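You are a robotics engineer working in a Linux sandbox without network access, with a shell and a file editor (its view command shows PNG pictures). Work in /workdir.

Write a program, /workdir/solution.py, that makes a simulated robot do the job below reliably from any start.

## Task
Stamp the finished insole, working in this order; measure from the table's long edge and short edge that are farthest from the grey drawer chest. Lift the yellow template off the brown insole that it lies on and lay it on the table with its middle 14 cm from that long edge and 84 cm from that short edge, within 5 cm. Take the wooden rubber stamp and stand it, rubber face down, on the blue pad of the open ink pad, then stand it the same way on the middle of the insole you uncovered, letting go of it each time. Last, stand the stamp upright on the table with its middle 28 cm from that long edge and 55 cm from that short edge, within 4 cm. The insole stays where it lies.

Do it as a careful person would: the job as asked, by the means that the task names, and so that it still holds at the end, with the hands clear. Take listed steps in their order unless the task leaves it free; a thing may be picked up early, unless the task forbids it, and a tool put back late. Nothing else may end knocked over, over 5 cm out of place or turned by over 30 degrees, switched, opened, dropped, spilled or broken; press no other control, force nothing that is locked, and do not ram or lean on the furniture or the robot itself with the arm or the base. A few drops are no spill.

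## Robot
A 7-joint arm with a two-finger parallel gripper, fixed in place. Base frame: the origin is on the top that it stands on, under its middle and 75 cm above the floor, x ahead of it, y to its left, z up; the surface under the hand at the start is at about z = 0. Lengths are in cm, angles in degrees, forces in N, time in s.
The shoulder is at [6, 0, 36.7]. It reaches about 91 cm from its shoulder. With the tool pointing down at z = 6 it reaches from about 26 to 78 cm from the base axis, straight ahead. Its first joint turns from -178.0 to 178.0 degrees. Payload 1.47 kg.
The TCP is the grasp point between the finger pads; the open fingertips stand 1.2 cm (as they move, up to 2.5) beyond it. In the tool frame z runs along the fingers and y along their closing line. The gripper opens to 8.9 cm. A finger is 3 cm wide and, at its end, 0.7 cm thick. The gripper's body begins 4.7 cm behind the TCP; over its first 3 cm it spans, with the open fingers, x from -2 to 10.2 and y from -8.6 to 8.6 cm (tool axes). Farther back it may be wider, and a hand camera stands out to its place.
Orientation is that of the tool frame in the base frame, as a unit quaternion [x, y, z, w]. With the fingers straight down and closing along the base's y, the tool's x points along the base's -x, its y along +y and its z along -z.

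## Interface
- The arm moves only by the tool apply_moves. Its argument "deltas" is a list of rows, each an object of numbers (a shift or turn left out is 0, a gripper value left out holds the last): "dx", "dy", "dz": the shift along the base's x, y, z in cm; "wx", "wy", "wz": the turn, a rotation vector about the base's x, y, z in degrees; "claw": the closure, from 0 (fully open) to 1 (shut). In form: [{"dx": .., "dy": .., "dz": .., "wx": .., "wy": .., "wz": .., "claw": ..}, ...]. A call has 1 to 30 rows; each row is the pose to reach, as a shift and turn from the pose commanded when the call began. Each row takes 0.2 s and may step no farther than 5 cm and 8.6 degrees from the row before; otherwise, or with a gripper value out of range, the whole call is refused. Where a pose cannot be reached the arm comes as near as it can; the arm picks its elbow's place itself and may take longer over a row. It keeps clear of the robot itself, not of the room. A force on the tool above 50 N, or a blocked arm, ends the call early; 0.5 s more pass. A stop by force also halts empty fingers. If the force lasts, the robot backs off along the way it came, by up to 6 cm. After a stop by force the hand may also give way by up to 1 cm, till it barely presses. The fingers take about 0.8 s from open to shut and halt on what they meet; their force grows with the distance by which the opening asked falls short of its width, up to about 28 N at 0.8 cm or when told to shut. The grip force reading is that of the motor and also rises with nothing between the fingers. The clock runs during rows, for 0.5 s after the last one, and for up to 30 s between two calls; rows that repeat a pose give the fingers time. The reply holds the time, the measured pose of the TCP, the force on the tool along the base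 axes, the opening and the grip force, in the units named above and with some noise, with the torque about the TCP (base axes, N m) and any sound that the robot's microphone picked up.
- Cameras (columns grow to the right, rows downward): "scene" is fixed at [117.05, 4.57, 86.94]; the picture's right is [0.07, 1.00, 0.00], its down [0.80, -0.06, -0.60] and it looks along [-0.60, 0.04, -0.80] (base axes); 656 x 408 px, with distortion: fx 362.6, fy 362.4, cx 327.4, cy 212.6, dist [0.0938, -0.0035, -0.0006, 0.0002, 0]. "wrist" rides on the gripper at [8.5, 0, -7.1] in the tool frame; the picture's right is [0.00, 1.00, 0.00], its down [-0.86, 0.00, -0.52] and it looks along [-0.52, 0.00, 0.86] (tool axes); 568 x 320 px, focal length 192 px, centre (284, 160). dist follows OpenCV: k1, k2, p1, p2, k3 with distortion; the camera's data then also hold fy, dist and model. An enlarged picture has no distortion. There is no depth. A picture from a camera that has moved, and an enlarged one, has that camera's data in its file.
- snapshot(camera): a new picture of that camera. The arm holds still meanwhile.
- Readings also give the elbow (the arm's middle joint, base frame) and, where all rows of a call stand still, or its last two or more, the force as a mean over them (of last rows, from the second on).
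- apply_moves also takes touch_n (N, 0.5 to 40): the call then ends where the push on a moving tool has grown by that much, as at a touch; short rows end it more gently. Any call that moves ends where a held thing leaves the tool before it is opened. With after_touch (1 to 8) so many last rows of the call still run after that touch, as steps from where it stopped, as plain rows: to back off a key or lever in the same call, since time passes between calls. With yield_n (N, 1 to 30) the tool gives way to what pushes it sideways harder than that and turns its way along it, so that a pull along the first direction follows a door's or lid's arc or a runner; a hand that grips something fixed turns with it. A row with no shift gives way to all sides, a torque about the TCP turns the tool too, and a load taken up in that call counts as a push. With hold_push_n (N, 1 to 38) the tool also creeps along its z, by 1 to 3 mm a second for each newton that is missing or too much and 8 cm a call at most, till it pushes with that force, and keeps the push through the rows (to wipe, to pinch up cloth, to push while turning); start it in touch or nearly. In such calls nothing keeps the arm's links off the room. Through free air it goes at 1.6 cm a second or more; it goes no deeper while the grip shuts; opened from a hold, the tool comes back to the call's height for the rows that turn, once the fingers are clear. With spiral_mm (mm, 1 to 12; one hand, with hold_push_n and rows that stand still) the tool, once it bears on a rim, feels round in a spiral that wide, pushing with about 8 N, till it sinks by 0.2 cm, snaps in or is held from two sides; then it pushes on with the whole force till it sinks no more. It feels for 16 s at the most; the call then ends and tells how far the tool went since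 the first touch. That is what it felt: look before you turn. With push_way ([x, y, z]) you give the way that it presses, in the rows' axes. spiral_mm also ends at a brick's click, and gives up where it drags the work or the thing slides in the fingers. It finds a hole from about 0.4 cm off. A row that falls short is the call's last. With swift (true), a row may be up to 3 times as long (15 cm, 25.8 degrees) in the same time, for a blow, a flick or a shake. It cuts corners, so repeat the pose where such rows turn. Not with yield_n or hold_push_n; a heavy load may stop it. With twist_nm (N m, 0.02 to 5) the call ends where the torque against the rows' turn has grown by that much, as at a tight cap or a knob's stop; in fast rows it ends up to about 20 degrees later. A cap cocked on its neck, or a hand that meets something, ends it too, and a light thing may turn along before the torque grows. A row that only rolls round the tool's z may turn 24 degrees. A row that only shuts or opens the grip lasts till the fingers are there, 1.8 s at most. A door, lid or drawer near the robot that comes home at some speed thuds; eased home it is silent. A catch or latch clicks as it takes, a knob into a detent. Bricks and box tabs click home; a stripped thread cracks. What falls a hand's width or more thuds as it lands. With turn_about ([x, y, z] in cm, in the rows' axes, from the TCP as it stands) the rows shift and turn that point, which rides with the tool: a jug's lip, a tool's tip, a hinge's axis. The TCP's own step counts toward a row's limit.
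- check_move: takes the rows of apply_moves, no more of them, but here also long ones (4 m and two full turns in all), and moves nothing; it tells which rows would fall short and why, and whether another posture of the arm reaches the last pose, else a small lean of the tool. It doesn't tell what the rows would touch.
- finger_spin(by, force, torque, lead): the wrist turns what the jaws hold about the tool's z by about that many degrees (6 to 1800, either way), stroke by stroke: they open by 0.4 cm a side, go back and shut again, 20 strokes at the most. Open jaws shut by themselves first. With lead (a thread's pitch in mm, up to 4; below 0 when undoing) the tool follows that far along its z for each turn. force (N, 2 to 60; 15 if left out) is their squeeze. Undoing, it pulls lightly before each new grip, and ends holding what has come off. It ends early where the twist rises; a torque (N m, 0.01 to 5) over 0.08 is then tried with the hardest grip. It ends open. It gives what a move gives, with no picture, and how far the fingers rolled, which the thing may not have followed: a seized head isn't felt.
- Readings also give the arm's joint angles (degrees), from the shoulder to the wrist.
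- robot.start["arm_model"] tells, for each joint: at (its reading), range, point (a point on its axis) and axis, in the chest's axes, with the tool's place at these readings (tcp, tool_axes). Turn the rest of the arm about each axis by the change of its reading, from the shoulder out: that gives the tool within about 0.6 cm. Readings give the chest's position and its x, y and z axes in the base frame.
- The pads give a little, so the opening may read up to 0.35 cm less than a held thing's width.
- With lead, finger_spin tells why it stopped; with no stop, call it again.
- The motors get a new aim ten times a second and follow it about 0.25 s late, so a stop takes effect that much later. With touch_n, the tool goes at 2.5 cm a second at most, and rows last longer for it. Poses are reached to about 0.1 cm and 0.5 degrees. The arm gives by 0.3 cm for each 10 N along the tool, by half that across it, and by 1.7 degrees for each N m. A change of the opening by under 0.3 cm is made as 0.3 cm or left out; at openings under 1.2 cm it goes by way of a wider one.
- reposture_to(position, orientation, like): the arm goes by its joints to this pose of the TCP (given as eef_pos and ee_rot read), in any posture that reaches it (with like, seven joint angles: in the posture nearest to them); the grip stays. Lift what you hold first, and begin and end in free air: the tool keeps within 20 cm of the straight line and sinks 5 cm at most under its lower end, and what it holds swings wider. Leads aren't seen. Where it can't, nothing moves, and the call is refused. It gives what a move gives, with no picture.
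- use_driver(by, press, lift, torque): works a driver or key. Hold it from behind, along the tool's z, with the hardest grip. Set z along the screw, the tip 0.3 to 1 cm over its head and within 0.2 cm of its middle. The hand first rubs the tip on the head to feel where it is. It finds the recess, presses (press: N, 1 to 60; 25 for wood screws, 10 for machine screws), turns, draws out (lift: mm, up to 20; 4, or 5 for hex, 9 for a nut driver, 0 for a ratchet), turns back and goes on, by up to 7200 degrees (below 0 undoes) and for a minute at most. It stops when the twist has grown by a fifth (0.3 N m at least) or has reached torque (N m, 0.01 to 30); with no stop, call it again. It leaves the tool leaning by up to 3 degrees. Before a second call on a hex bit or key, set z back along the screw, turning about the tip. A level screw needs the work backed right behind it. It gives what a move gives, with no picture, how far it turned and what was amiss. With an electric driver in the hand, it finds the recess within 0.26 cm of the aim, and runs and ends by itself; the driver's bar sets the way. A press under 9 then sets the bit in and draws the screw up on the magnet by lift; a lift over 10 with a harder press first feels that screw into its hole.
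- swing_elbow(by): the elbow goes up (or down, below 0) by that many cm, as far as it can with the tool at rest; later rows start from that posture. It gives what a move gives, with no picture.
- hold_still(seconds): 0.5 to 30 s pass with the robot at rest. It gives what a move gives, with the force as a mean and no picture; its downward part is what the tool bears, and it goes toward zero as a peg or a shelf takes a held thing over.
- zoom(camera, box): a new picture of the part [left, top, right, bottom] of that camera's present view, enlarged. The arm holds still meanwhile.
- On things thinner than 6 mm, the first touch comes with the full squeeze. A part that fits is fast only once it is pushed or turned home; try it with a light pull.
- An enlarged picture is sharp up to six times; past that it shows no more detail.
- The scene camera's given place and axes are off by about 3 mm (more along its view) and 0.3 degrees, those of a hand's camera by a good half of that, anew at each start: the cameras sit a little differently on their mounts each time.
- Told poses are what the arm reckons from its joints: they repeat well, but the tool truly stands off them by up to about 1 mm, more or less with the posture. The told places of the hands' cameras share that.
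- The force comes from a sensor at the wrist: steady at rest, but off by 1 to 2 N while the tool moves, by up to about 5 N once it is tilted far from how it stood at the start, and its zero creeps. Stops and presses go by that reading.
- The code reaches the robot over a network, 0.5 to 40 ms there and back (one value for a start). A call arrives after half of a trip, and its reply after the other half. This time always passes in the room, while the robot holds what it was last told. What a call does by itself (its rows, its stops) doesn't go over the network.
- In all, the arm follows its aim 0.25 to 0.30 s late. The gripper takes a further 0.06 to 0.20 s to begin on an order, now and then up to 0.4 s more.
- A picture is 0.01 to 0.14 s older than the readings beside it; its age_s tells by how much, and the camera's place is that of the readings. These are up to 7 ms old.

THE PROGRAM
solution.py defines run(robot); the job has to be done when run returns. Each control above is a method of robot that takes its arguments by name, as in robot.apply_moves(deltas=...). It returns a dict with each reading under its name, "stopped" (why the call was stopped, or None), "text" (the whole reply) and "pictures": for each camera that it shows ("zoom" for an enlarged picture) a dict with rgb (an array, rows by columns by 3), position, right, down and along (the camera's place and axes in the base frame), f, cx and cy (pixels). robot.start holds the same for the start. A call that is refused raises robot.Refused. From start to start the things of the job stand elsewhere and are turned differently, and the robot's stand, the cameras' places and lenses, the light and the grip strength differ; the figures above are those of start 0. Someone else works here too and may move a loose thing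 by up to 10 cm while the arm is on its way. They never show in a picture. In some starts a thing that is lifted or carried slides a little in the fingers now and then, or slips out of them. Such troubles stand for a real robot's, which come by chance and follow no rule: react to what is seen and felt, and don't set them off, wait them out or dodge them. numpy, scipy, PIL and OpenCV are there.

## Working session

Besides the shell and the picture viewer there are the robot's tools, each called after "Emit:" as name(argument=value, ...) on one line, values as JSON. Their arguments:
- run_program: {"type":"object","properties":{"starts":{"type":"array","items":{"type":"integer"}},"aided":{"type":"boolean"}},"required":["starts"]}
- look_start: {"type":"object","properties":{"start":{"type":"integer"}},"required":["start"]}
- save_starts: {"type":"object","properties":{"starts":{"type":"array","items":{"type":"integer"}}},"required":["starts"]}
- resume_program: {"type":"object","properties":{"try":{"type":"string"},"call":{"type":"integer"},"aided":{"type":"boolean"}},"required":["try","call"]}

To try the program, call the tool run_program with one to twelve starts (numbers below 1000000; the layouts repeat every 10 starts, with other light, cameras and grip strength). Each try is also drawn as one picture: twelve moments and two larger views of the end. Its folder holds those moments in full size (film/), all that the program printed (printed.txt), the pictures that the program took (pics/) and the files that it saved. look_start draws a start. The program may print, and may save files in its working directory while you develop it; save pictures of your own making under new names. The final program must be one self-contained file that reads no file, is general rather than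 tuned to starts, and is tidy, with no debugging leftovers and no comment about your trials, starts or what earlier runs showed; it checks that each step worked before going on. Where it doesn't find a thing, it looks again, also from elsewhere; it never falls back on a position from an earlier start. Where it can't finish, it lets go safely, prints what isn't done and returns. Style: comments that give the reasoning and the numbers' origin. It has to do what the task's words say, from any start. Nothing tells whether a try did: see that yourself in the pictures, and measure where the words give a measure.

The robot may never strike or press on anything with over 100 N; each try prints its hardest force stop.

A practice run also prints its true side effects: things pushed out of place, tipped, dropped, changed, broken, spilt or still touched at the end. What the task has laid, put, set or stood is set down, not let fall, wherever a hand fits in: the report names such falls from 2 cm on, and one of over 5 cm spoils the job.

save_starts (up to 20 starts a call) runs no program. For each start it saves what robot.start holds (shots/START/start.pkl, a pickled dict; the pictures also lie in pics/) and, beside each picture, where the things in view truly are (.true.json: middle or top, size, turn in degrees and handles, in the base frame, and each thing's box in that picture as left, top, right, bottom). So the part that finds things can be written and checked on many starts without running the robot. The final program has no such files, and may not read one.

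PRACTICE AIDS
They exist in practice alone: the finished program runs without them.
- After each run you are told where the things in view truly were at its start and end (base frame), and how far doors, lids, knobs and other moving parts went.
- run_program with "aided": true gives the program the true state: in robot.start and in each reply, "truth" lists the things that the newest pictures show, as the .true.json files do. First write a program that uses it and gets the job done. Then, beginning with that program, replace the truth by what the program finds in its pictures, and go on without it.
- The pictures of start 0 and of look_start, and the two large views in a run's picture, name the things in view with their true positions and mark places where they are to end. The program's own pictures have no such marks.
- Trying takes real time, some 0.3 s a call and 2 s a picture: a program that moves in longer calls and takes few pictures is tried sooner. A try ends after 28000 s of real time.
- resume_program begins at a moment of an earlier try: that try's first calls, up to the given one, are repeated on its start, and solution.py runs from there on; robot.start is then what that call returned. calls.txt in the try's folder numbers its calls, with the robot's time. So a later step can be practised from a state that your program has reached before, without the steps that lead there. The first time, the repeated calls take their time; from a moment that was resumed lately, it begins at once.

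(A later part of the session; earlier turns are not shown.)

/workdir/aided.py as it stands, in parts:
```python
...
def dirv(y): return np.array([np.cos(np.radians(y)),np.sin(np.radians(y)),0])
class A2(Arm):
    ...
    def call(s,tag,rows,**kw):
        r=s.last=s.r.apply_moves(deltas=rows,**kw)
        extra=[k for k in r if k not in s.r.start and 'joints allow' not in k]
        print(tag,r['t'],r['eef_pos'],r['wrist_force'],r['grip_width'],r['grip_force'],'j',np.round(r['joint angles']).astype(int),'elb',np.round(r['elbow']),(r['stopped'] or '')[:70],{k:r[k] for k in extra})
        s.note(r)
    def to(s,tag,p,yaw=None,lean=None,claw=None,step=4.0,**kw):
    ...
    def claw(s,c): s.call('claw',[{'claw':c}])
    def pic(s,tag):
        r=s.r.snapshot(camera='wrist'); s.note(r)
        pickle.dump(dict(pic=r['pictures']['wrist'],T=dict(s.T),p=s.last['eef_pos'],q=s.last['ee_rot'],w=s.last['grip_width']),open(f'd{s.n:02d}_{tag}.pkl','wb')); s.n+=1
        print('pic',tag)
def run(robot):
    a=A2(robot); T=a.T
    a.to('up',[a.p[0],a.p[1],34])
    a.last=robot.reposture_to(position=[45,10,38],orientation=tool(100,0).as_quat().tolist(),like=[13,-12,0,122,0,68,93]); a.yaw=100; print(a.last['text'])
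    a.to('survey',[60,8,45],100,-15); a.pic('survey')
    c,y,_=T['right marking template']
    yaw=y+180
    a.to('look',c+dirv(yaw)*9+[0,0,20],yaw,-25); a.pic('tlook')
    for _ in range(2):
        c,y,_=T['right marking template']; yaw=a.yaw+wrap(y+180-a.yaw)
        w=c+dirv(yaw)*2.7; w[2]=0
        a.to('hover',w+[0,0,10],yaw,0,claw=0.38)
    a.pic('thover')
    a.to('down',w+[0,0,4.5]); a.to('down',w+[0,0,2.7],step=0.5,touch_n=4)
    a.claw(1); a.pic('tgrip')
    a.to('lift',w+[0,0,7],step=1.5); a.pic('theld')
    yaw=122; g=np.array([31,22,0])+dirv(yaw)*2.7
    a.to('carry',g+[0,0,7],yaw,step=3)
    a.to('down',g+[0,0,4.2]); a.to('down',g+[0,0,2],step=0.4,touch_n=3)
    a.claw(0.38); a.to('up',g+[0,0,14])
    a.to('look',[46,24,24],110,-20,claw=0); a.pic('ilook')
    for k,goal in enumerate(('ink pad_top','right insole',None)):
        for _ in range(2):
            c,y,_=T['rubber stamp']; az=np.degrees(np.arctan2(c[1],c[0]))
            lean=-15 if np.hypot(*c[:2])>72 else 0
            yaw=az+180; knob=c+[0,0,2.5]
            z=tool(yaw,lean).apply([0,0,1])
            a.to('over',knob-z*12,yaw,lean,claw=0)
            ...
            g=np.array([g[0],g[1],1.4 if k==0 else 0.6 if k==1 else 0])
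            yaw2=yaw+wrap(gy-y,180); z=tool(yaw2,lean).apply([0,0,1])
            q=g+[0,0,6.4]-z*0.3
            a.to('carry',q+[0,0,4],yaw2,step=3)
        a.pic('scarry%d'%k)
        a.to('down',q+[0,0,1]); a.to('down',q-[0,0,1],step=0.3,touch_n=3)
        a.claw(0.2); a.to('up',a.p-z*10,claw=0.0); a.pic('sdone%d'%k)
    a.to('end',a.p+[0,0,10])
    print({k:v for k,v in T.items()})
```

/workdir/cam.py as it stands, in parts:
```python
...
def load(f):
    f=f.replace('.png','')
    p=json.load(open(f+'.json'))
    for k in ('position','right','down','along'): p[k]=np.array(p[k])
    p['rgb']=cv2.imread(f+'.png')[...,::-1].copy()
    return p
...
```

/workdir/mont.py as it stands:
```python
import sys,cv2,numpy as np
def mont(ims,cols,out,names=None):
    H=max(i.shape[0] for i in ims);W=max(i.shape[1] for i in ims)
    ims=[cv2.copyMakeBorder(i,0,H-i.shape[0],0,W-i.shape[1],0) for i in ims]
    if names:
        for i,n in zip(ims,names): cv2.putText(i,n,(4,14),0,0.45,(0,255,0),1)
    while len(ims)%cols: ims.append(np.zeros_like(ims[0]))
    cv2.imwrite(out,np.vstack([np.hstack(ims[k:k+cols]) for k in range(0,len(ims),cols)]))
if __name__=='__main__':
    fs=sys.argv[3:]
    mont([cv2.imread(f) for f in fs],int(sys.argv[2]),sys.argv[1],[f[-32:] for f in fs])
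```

```bash
cd /workdir; sed -e "s/{'mean force.*//; s/{'stopped in.*//; s/elb \[[^]]*\]//" runs/006_start3/printed.txt | cut -c1-170 | head -110; ls runs/006_start3
```

```text
up 1.2 [53.39, -2.15, 34.07] [-0.1, 0.0, -0.4] 8.89 0.0 j [ -83   38   98  112  -39   77 -153]   {}
t: 6.7
eef_pos: [45.02, 10.0, 38.0]
ee_rot: [0.767, -0.642, 0.0, 0.002]
wrist_force: [0.4, 0.1, 0.2]
ft_torque: [-0.02, 0.06, 0.0]
grip_width: 8.89
grip_force: 0.0
joint angles: [12.4, -14.3, 1.9, 123.1, 0.3, 71.5, 94.0]
elbow: [3.8, -0.31, 66.39]
chest position: [-0.02, -0.01, 36.7]
chest axes: [[1.0, 0.0, 0.0], [0.0, 1.0, 0.0], [0.0, 0.0, 1.0]]
survey 8.3 [60.02, 7.96, 45.06] [0.0, 0.3, 0.4] 8.89 0.1 j [ 12  15   3  79 -15  88  96]   {}
pic survey
look 10.8 [39.65, 32.4, 20.95] [-0.2, 0.6, 0.4] 8.89 0.0 j [ 37  20  18 113 -28  67 142]   {}
pic tlook
hover 12.2 [41.63, 26.44, 10.02] [0.1, -0.2, -0.4] 5.49 0.1 j [ 18  21  17 134 -15  26 119]   {}
hover 12.9 [41.78, 26.32, 10.03] [0.2, 0.2, -0.2] 5.49 0.1 j [ 17  22  18 134 -14  26 118]   {}
pic thover
down 13.9 [41.66, 26.38, 4.45] [0.1, 0.1, 0.3] 5.49 0.0 j [ 22  31  12 132 -19  19 122]   {}
down 15.5 [41.67, 26.34, 3.1] [0.2, 0.2, -0.2] 5.49 0.0 j [ 24  33  10 132 -20  16 124]  stopped in row 4: the force on the tool changed by as much as was aske 
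      * right marking template [42.6 23.8  1. ] -72.0 7 rel [ 0.9 -2.5 -2.1]
claw 16.6 [42.03, 26.55, 3.81] [2.5, 1.0, 13.9] 2.62 24.8 j [ 23  32  11 131 -19  18 123]   
      * right marking template [42.7 23.8  1.3] -72.0 11 rel [ 0.7 -2.8 -2.5]
      * right insole [47.6 18.9  0.6] -88.0 0 rel [ 5.6 -7.7 -3.2]
pic tgrip
lift 17.8 [41.29, 26.19, 6.28] [-0.1, 0.4, 2.0] 0.66 24.5 j [ 22  27  13 134 -18  20 122]   {}
      * right marking template [41.4 23.2  3.2] -73.0 38 rel [ 0.1 -3.  -3.1]
pic theld
carry 19.2 [29.65, 24.26, 7.1] [1.0, 1.1, 2.4] 0.53 23.1 j [ 25  15  16 154 -20  12 119]   {}
      * right marking template [30.5 21.4  3.8] -60.0 49 rel [ 0.9 -2.9 -3.3]
down 20.1 [29.46, 24.24, 4.05] [0.3, 0.3, -0.2] 0.0 20.4 j [ 32  22   8 153 -27   6 124]  stopped in row 1: the held thing left the tool; the commanded pose is  
      * right marking template [30.1 21.1  0.5] -58.0 1 rel [ 0.6 -3.1 -3.6]
down 21.4 [29.54, 24.3, 3.42] [-0.3, 0.1, 1.2] 0.0 19.5 j [ 33  23   6 152 -28   5 125]  stopped in row 4: the force on the tool changed by as much as was aske 
claw 22.8 [29.46, 24.28, 3.38] [0.1, 0.1, -0.1] 5.53 0.0 j [ 34  23   6 152 -28   5 125]   
      * right marking template [28.7 20.2  0.5] -56.0 1 rel [-0.8 -4.1 -2.9]
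up 23.9 [29.55, 24.26, 14.05] [0.4, 0.1, -0.4] 5.53 0.0 j [ 18  -2  28 156   2  26 103]   {}
look 25.4 [46.09, 23.94, 23.95] [-0.1, 0.4, 0.5] 8.89 0.1 j [ 16  11  24 119 -26  60 125]   {}
pic ilook
over 28.4 [76.68, 18.49, 18.08] [0.2, 0.5, 0.3] 8.89 0.0 j [ -5  56  31  69 -33  48  17]   {}
over 29.1 [76.7, 18.33, 17.94] [0.0, 0.6, 0.2] 8.89 0.0 j [ -4  55  30  69 -33  48  18]   {}
pic slook0
hover 30.2 [78.09, 18.71, 12.2] [-0.4, 0.5, -0.2] 8.89 0.1 j [ -2  64  28  62 -34  46  17]   {}
pic shover0
down 31.6 [79.61, 19.08, 6.68] [-0.3, 0.7, 0.1] 8.89 0.1 j [  2  75  26  50 -33  46  14]   {}
claw 32.9 [79.62, 19.08, 6.68] [-0.3, 0.7, 0.3] 2.52 24.4 j [  2  75  26  50 -34  45  14]   
pic sgrip0
lift 34.3 [79.65, 19.12, 11.68] [-0.6, 0.3, -0.6] 2.52 24.9 j [  2  69  27  53 -32  49  14]   {}
      * rubber stamp [79.7 19.1  8.9] 31.0 0 rel [ 0.  -0.  -2.8]
pic sheld0
carry 37.4 [48.89, -0.41, 12.07] [0.0, 0.4, -0.2] 2.52 25.1 j [-19  13  13 146 -47   8  57]   {}
      * rubber stamp [49.1 -0.5  9.3] 0.0 0 rel [ 0.2 -0.1 -2.8]
carry 38.2 [49.0, -0.38, 12.09] [-0.5, 0.5, -0.1] 2.52 24.5 j [-20  14  15 146 -44   9  54]   {}
      * rubber stamp [49.1 -0.5  9.2] 0.0 1 rel [ 0.1 -0.1 -2.9]
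pic scarry0
down 38.9 [48.92, -0.36, 9.13] [0.0, 0.1, -0.1] 2.52 24.8 j [-11  19   4 143 -58   5  67]   {}
      * rubber stamp [49.  -0.5  6.3] 0.0 0 rel [ 0.1 -0.1 -2.8]
down 40.5 [48.88, -0.37, 8.07] [-0.1, 0.5, 0.2] 2.52 24.3 j [ -8  22   0 142 -62   3  71]  stopped in row 5: the force on the tool changed by as much as was aske 
      * rubber stamp [49.  -0.5  5.3] 1.0 0 rel [ 0.1 -0.1 -2.8]
claw 41.8 [48.91, -0.34, 8.08] [0.0, 0.6, 0.3] 7.07 0.1 j [ -9  22   1 142 -61   3  70]   
up 43.1 [46.43, 0.46, 17.77] [-0.3, 0.4, 0.3] 8.89 0.0 j [-24  -3  25 154 -14  15  31]   {}
pic sdone0
over 44.5 [48.98, -0.59, 19.81] [0.1, 0.0, -0.4] 8.89 0.1 j [-23   4  22 136  -2  40   2]   {}
over 45.2 [49.06, -0.44, 19.81] [0.0, 0.2, -0.1] 8.89 0.0 j [-23   4  22 136  -2  40   2]   {}
pic slook1
hover 46.2 [48.99, -0.54, 13.77] [0.4, 0.2, -0.4] 8.89 0.0 j [-21  14  20 137 -10  31   7]   {}
pic shover1
down 47.3 [48.97, -0.52, 8.06] [0.2, 0.2, -0.3] 8.89 0.1 j [-18  23  16 137 -16  22  11]   {}
claw 48.7 [48.96, -0.52, 8.05] [0.3, 0.2, 0.0] 2.62 25.0 j [-18  23  16 137 -16  22  11]   
      * rubber stamp [49.  -0.5  5.3] 1.0 1 rel [ 0.   0.  -2.8]
pic sgrip1
lift 50.0 [48.96, -0.42, 13.07] [0.0, 0.3, -0.5] 2.62 25.3 j [-21  15  20 137 -10  30   7]   {}
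      * rubber stamp [49.  -0.4 10.3] 1.0 1 rel [ 0.   0.  -2.8]
pic sheld1
carry 53.0 [47.63, 18.82, 11.28] [0.1, -0.2, -0.6] 2.62 25.0 j [ 14  21  10 131  -8  29 120]   {}
      * rubber stamp [47.7 18.8  8.5] -89.0 1 rel [ 0.1 -0.  -2.8]
carry 53.7 [47.61, 18.89, 11.27] [0.1, 0.1, -0.6] 2.62 24.6 j [ 14  20  10 132  -8  28 120]   {}
pic scarry1
down 54.5 [47.61, 18.97, 8.4] [0.2, 0.0, -0.7] 2.62 25.1 j [ 14  25   9 131  -9  24 120]   {}
      * rubber stamp [47.7 19.   5.6] -89.0 1 rel [ 0.1  0.  -2.8]
down 56.0 [47.56, 18.92, 7.58] [-0.1, -0.3, 0.3] 2.62 25.0 j [ 15  26   9 131  -9  24 121]  stopped in row 5: the force on the tool changed by as much as was aske 
      * rubber stamp [47.6 18.9  4.8] -88.0 1 rel [ 0.  -0.  -2.8]
claw 57.3 [47.56, 18.92, 7.59] [0.2, 0.0, -0.1] 7.17 0.1 j [ 15  26   9 131  -9  24 121]   
      * rubber stamp [47.7 18.7  4.6] -88.0 4 rel [ 0.1 -0.2 -3. ]
up 58.6 [47.56, 18.86, 17.65] [0.1, 0.2, -0.1] 8.86 0.0 j [ 13  11  12 131  -4  38 116]   {}
pic sdone1
over 62.1 [47.75, 18.74, 19.14] [0.1, 0.3, -0.2] 8.86 0.1 j [  2  10  22 130  -6  41   7]   {}
over 62.9 [47.7, 18.73, 19.0] [0.3, 0.3, -0.4] 8.86 0.1 j [  2  10  22 130  -6  40   8]   {}
pic slook2
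hover 63.8 [47.67, 18.75, 13.17] [0.3, 0.2, 0.0] 8.86 0.0 j [  4  19  20 131 -11  32  11]   {}
pic shover2
down 65.0 [47.7, 18.58, 7.37] [-0.2, -0.1, -0.1] 8.86 0.0 j [  7  27  15 131 -18  24  16]   {}
claw 66.3 [47.68, 18.58, 7.35] [0.1, 0.1, 0.1] 2.48 25.1 j [  8  27  15 131 -18  24  16]   
pic sgrip2
lift 67.7 [47.7, 18.58, 12.36] [0.0, 0.0, -0.7] 2.48 25.1 j [  5  19  19 132 -13  30  12]   {}
      * rubber stamp [47.7 18.7  9.7] -88.0 4 rel [ 0.   0.1 -2.7]
pic sheld2
carry 69.5 [60.0, 7.05, 10.68] [-0.2, 0.5, -0.4] 2.48 24.7 j [ -8  34  16 110 -14  38  -5]   {}
      * rubber stamp [60.   7.1  8. ] -88.0 4 rel [ 0.   0.  -2.7]
carry 70.2 [59.96, 7.02, 10.66] [0.2, 0.1, -0.8] 2.48 24.4 j [ -7  34  16 111 -15  37  -4]   {}
pic scarry2
down 71.1 [60.0, 6.98, 7.78] [-0.1, 0.2, -0.7] 2.48 25.0 j [ -6  38  14 110 -16  34  -3]   {}
      * rubber stamp [60.   7.   5.1] -88.0 4 rel [ 0.   0.  -2.7]
down 72.7 [60.04, 6.96, 6.77] [0.4, 0.3, 0.4] 2.48 24.9 j [ -6  39  14 110 -16  33  -3]  stopped in row 5: the force on the tool changed by as much as was aske 
      * rubber stamp [60.   7.   4.1] -89.0 4 rel [-0.   0.  -2.7]
claw 74.2 [60.02, 6.96, 6.74] [0.3, 0.3, -0.2] 7.1 0.0 j [ -6  39  14 110 -16  33  -3]   
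      * rubber stamp [60.   7.3  3.9] -89.0 0 rel [-0.   0.3 -2.8]
up 75.3 [60.01, 6.96, 16.78] [0.7, -0.2, -0.6] 8.89 0.1 j [ -9  27  18 110 -11  45  -6]   {}
pic sdone2
end 76.5 [60.04, 6.99, 26.8] [0.2, 0.4, -0.2] 8.89 0.1 j [-10  18  19 105  -7  58  -9]   {}
calls.txt
d00_survey.pkl
d01_tlook.pkl
d02_thover.pkl
d03_tgrip.pkl
d04_theld.pkl
d05_ilook.pkl
d06_slook0.pkl
d07_shover0.pkl
d08_sgrip0.pkl
d09_sheld0.pkl
d10_scarry0.pkl
d11_sdone0.pkl
d12_slook1.pkl
d13_shover1.pkl
d14_sgrip1.pkl
d15_sheld1.pkl
d16_scarry1.pkl
d17_sdone1.pkl
d18_slook2.pkl
d19_shover2.pkl
d20_sgrip2.pkl
d21_sheld2.pkl
d22_scarry2.pkl
d23_sdone2.pkl
film
film.png
pics
printed.txt
solution.py
```

View /workdir/runs/006_start3/film.png

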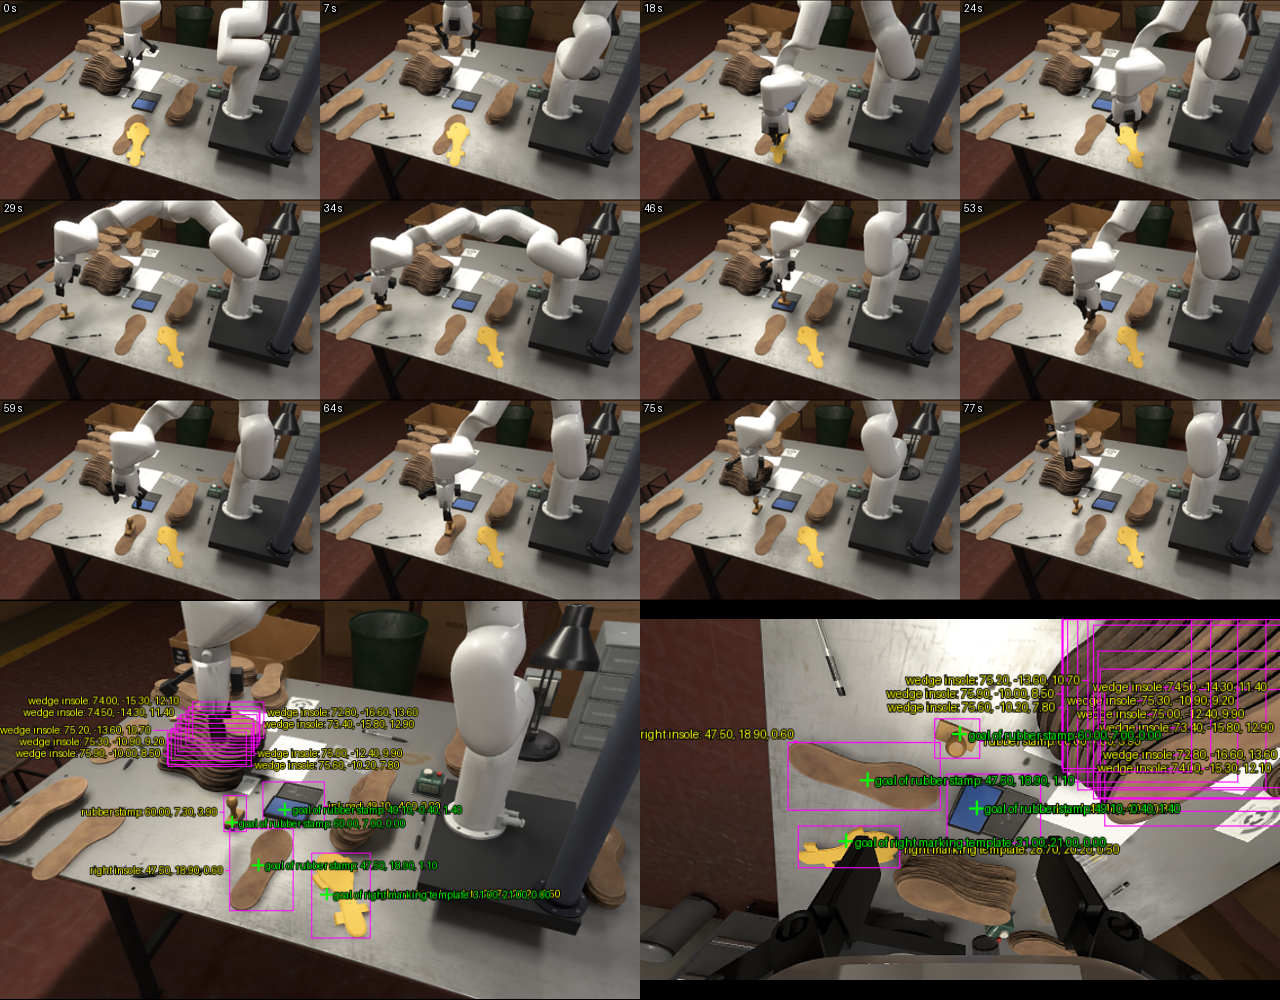

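```bash
cd /workdir; cat > pk.py <<'EOF'
import sys,pickle,cv2
from mont import mont
fs=sys.argv[3:]
s=1
mont([pickle.load(open(f,'rb'))['pic']['rgb'][...,::-1].copy() for f in fs],int(sys.argv[2]),sys.argv[1],[f[-32:] for f in fs])
EOF
python3 pk.py view/a.png 3 runs/006_start3/d0*.pkl runs/006_start3/d1[0-2]*.pkl runs/006_start3/d1[6-9]*.pkl runs/006_start3/d20*.pkl
```

```text
(no output)
```

View /workdir/view/a.png

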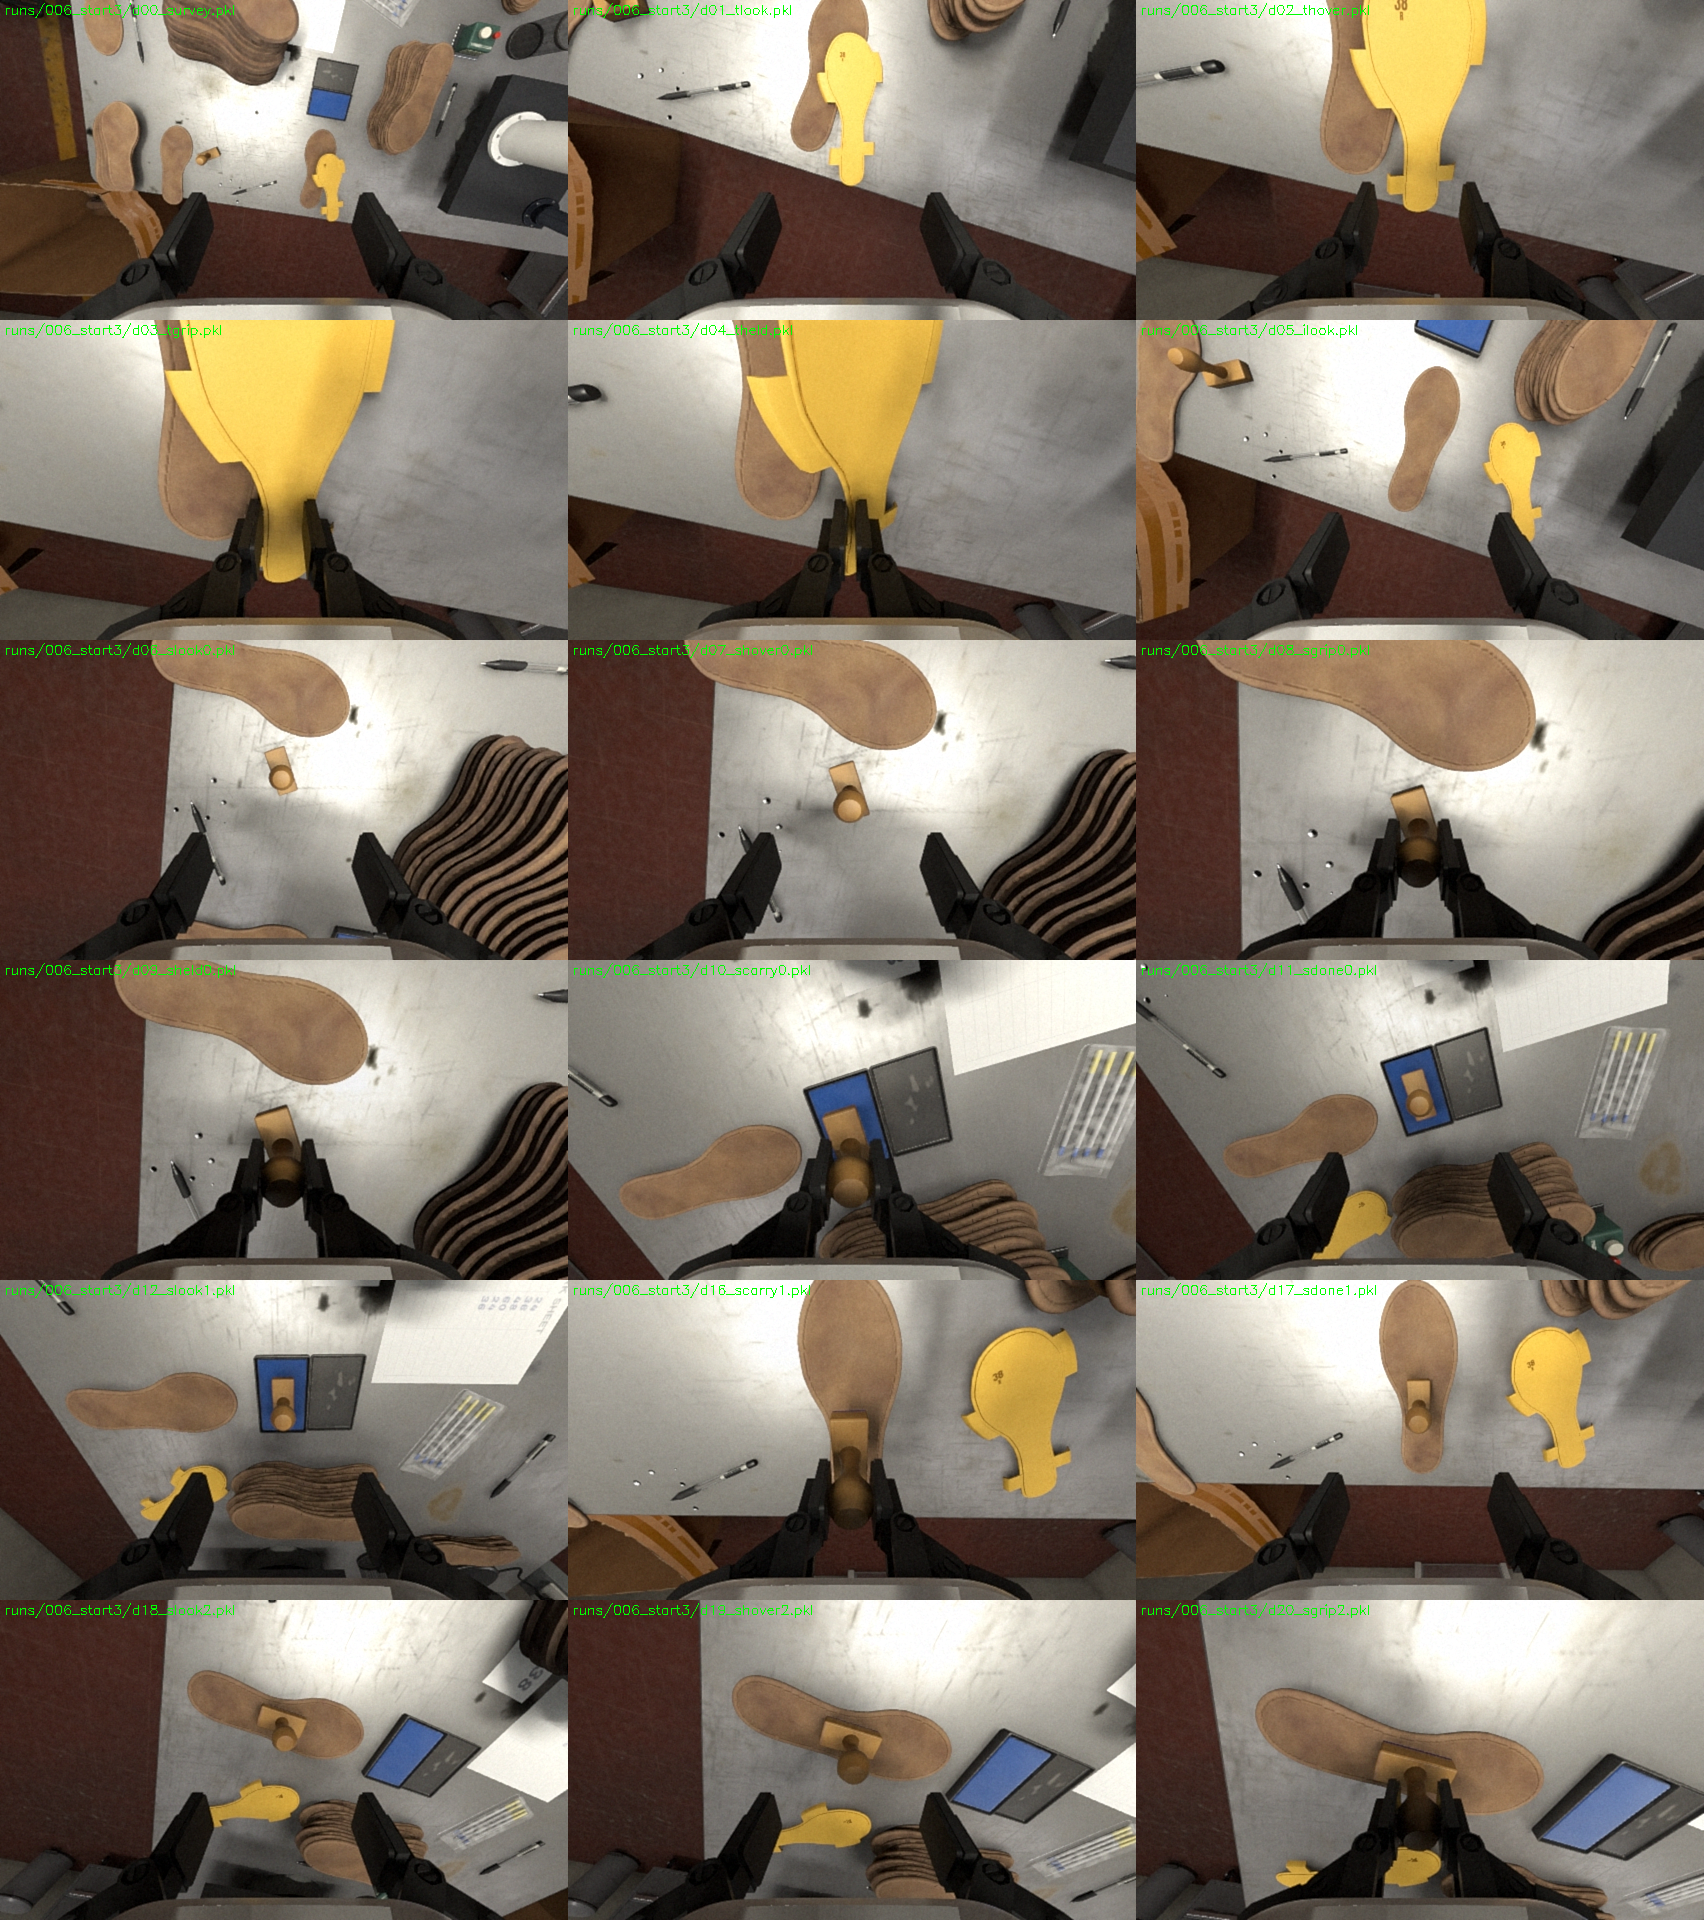

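```bash
cd /workdir; python3 - <<'EOF'
s=open('aided.py').read()
s=s.replace("w=c+dirv(yaw)*2.7","w=c+dirv(yaw)*5.85").replace("yaw,0,claw=0.38","yaw,0,claw=0.06")
s=s.replace("a.to('down',w+[0,0,4.5]); a.to('down',w+[0,0,2.7],step=0.5,touch_n=4)","a.to('down',w+[0,0,4.2]); a.to('down',w+[0,0,2.25],step=0.5,touch_n=4)")
s=s.replace("g=np.array([31,22,0])+dirv(yaw)*2.7","g=np.array([31,22,0])+dirv(yaw)*5.85")
s=s.replace("a.to('down',g+[0,0,4.2]); a.to('down',g+[0,0,2],step=0.4,touch_n=3)","a.to('down',g+[0,0,3.8]); a.to('down',g+[0,0,1.5],step=0.4,touch_n=3)")
s=s.replace("a.claw(0.38); a.to('up',g+[0,0,14])","a.claw(0.0); a.to('up',g+[0,0,14]); a.to('top',[31,22,0]+dirv(yaw)*11+[0,0,16],yaw,-31); a.pic('ttop')")
s=s.replace("extra=[k for k in r if k not in s.r.start and 'joints allow' not in k]","extra=[k for k in r if k not in s.r.start and 'joints allow' not in k and 'stopped in' not in k]")
s=s.replace("'j',np.round(r['joint angles']).astype(int),'elb',np.round(r['elbow']),","")
s=s.replace("; print(a.last['text'])","").replace("    print({k:v for k,v in T.items()})\n","")
open('aided.py','w').write(s)
EOF
cat mv.py aided.py > solution.py
```

```text
(no output)
```

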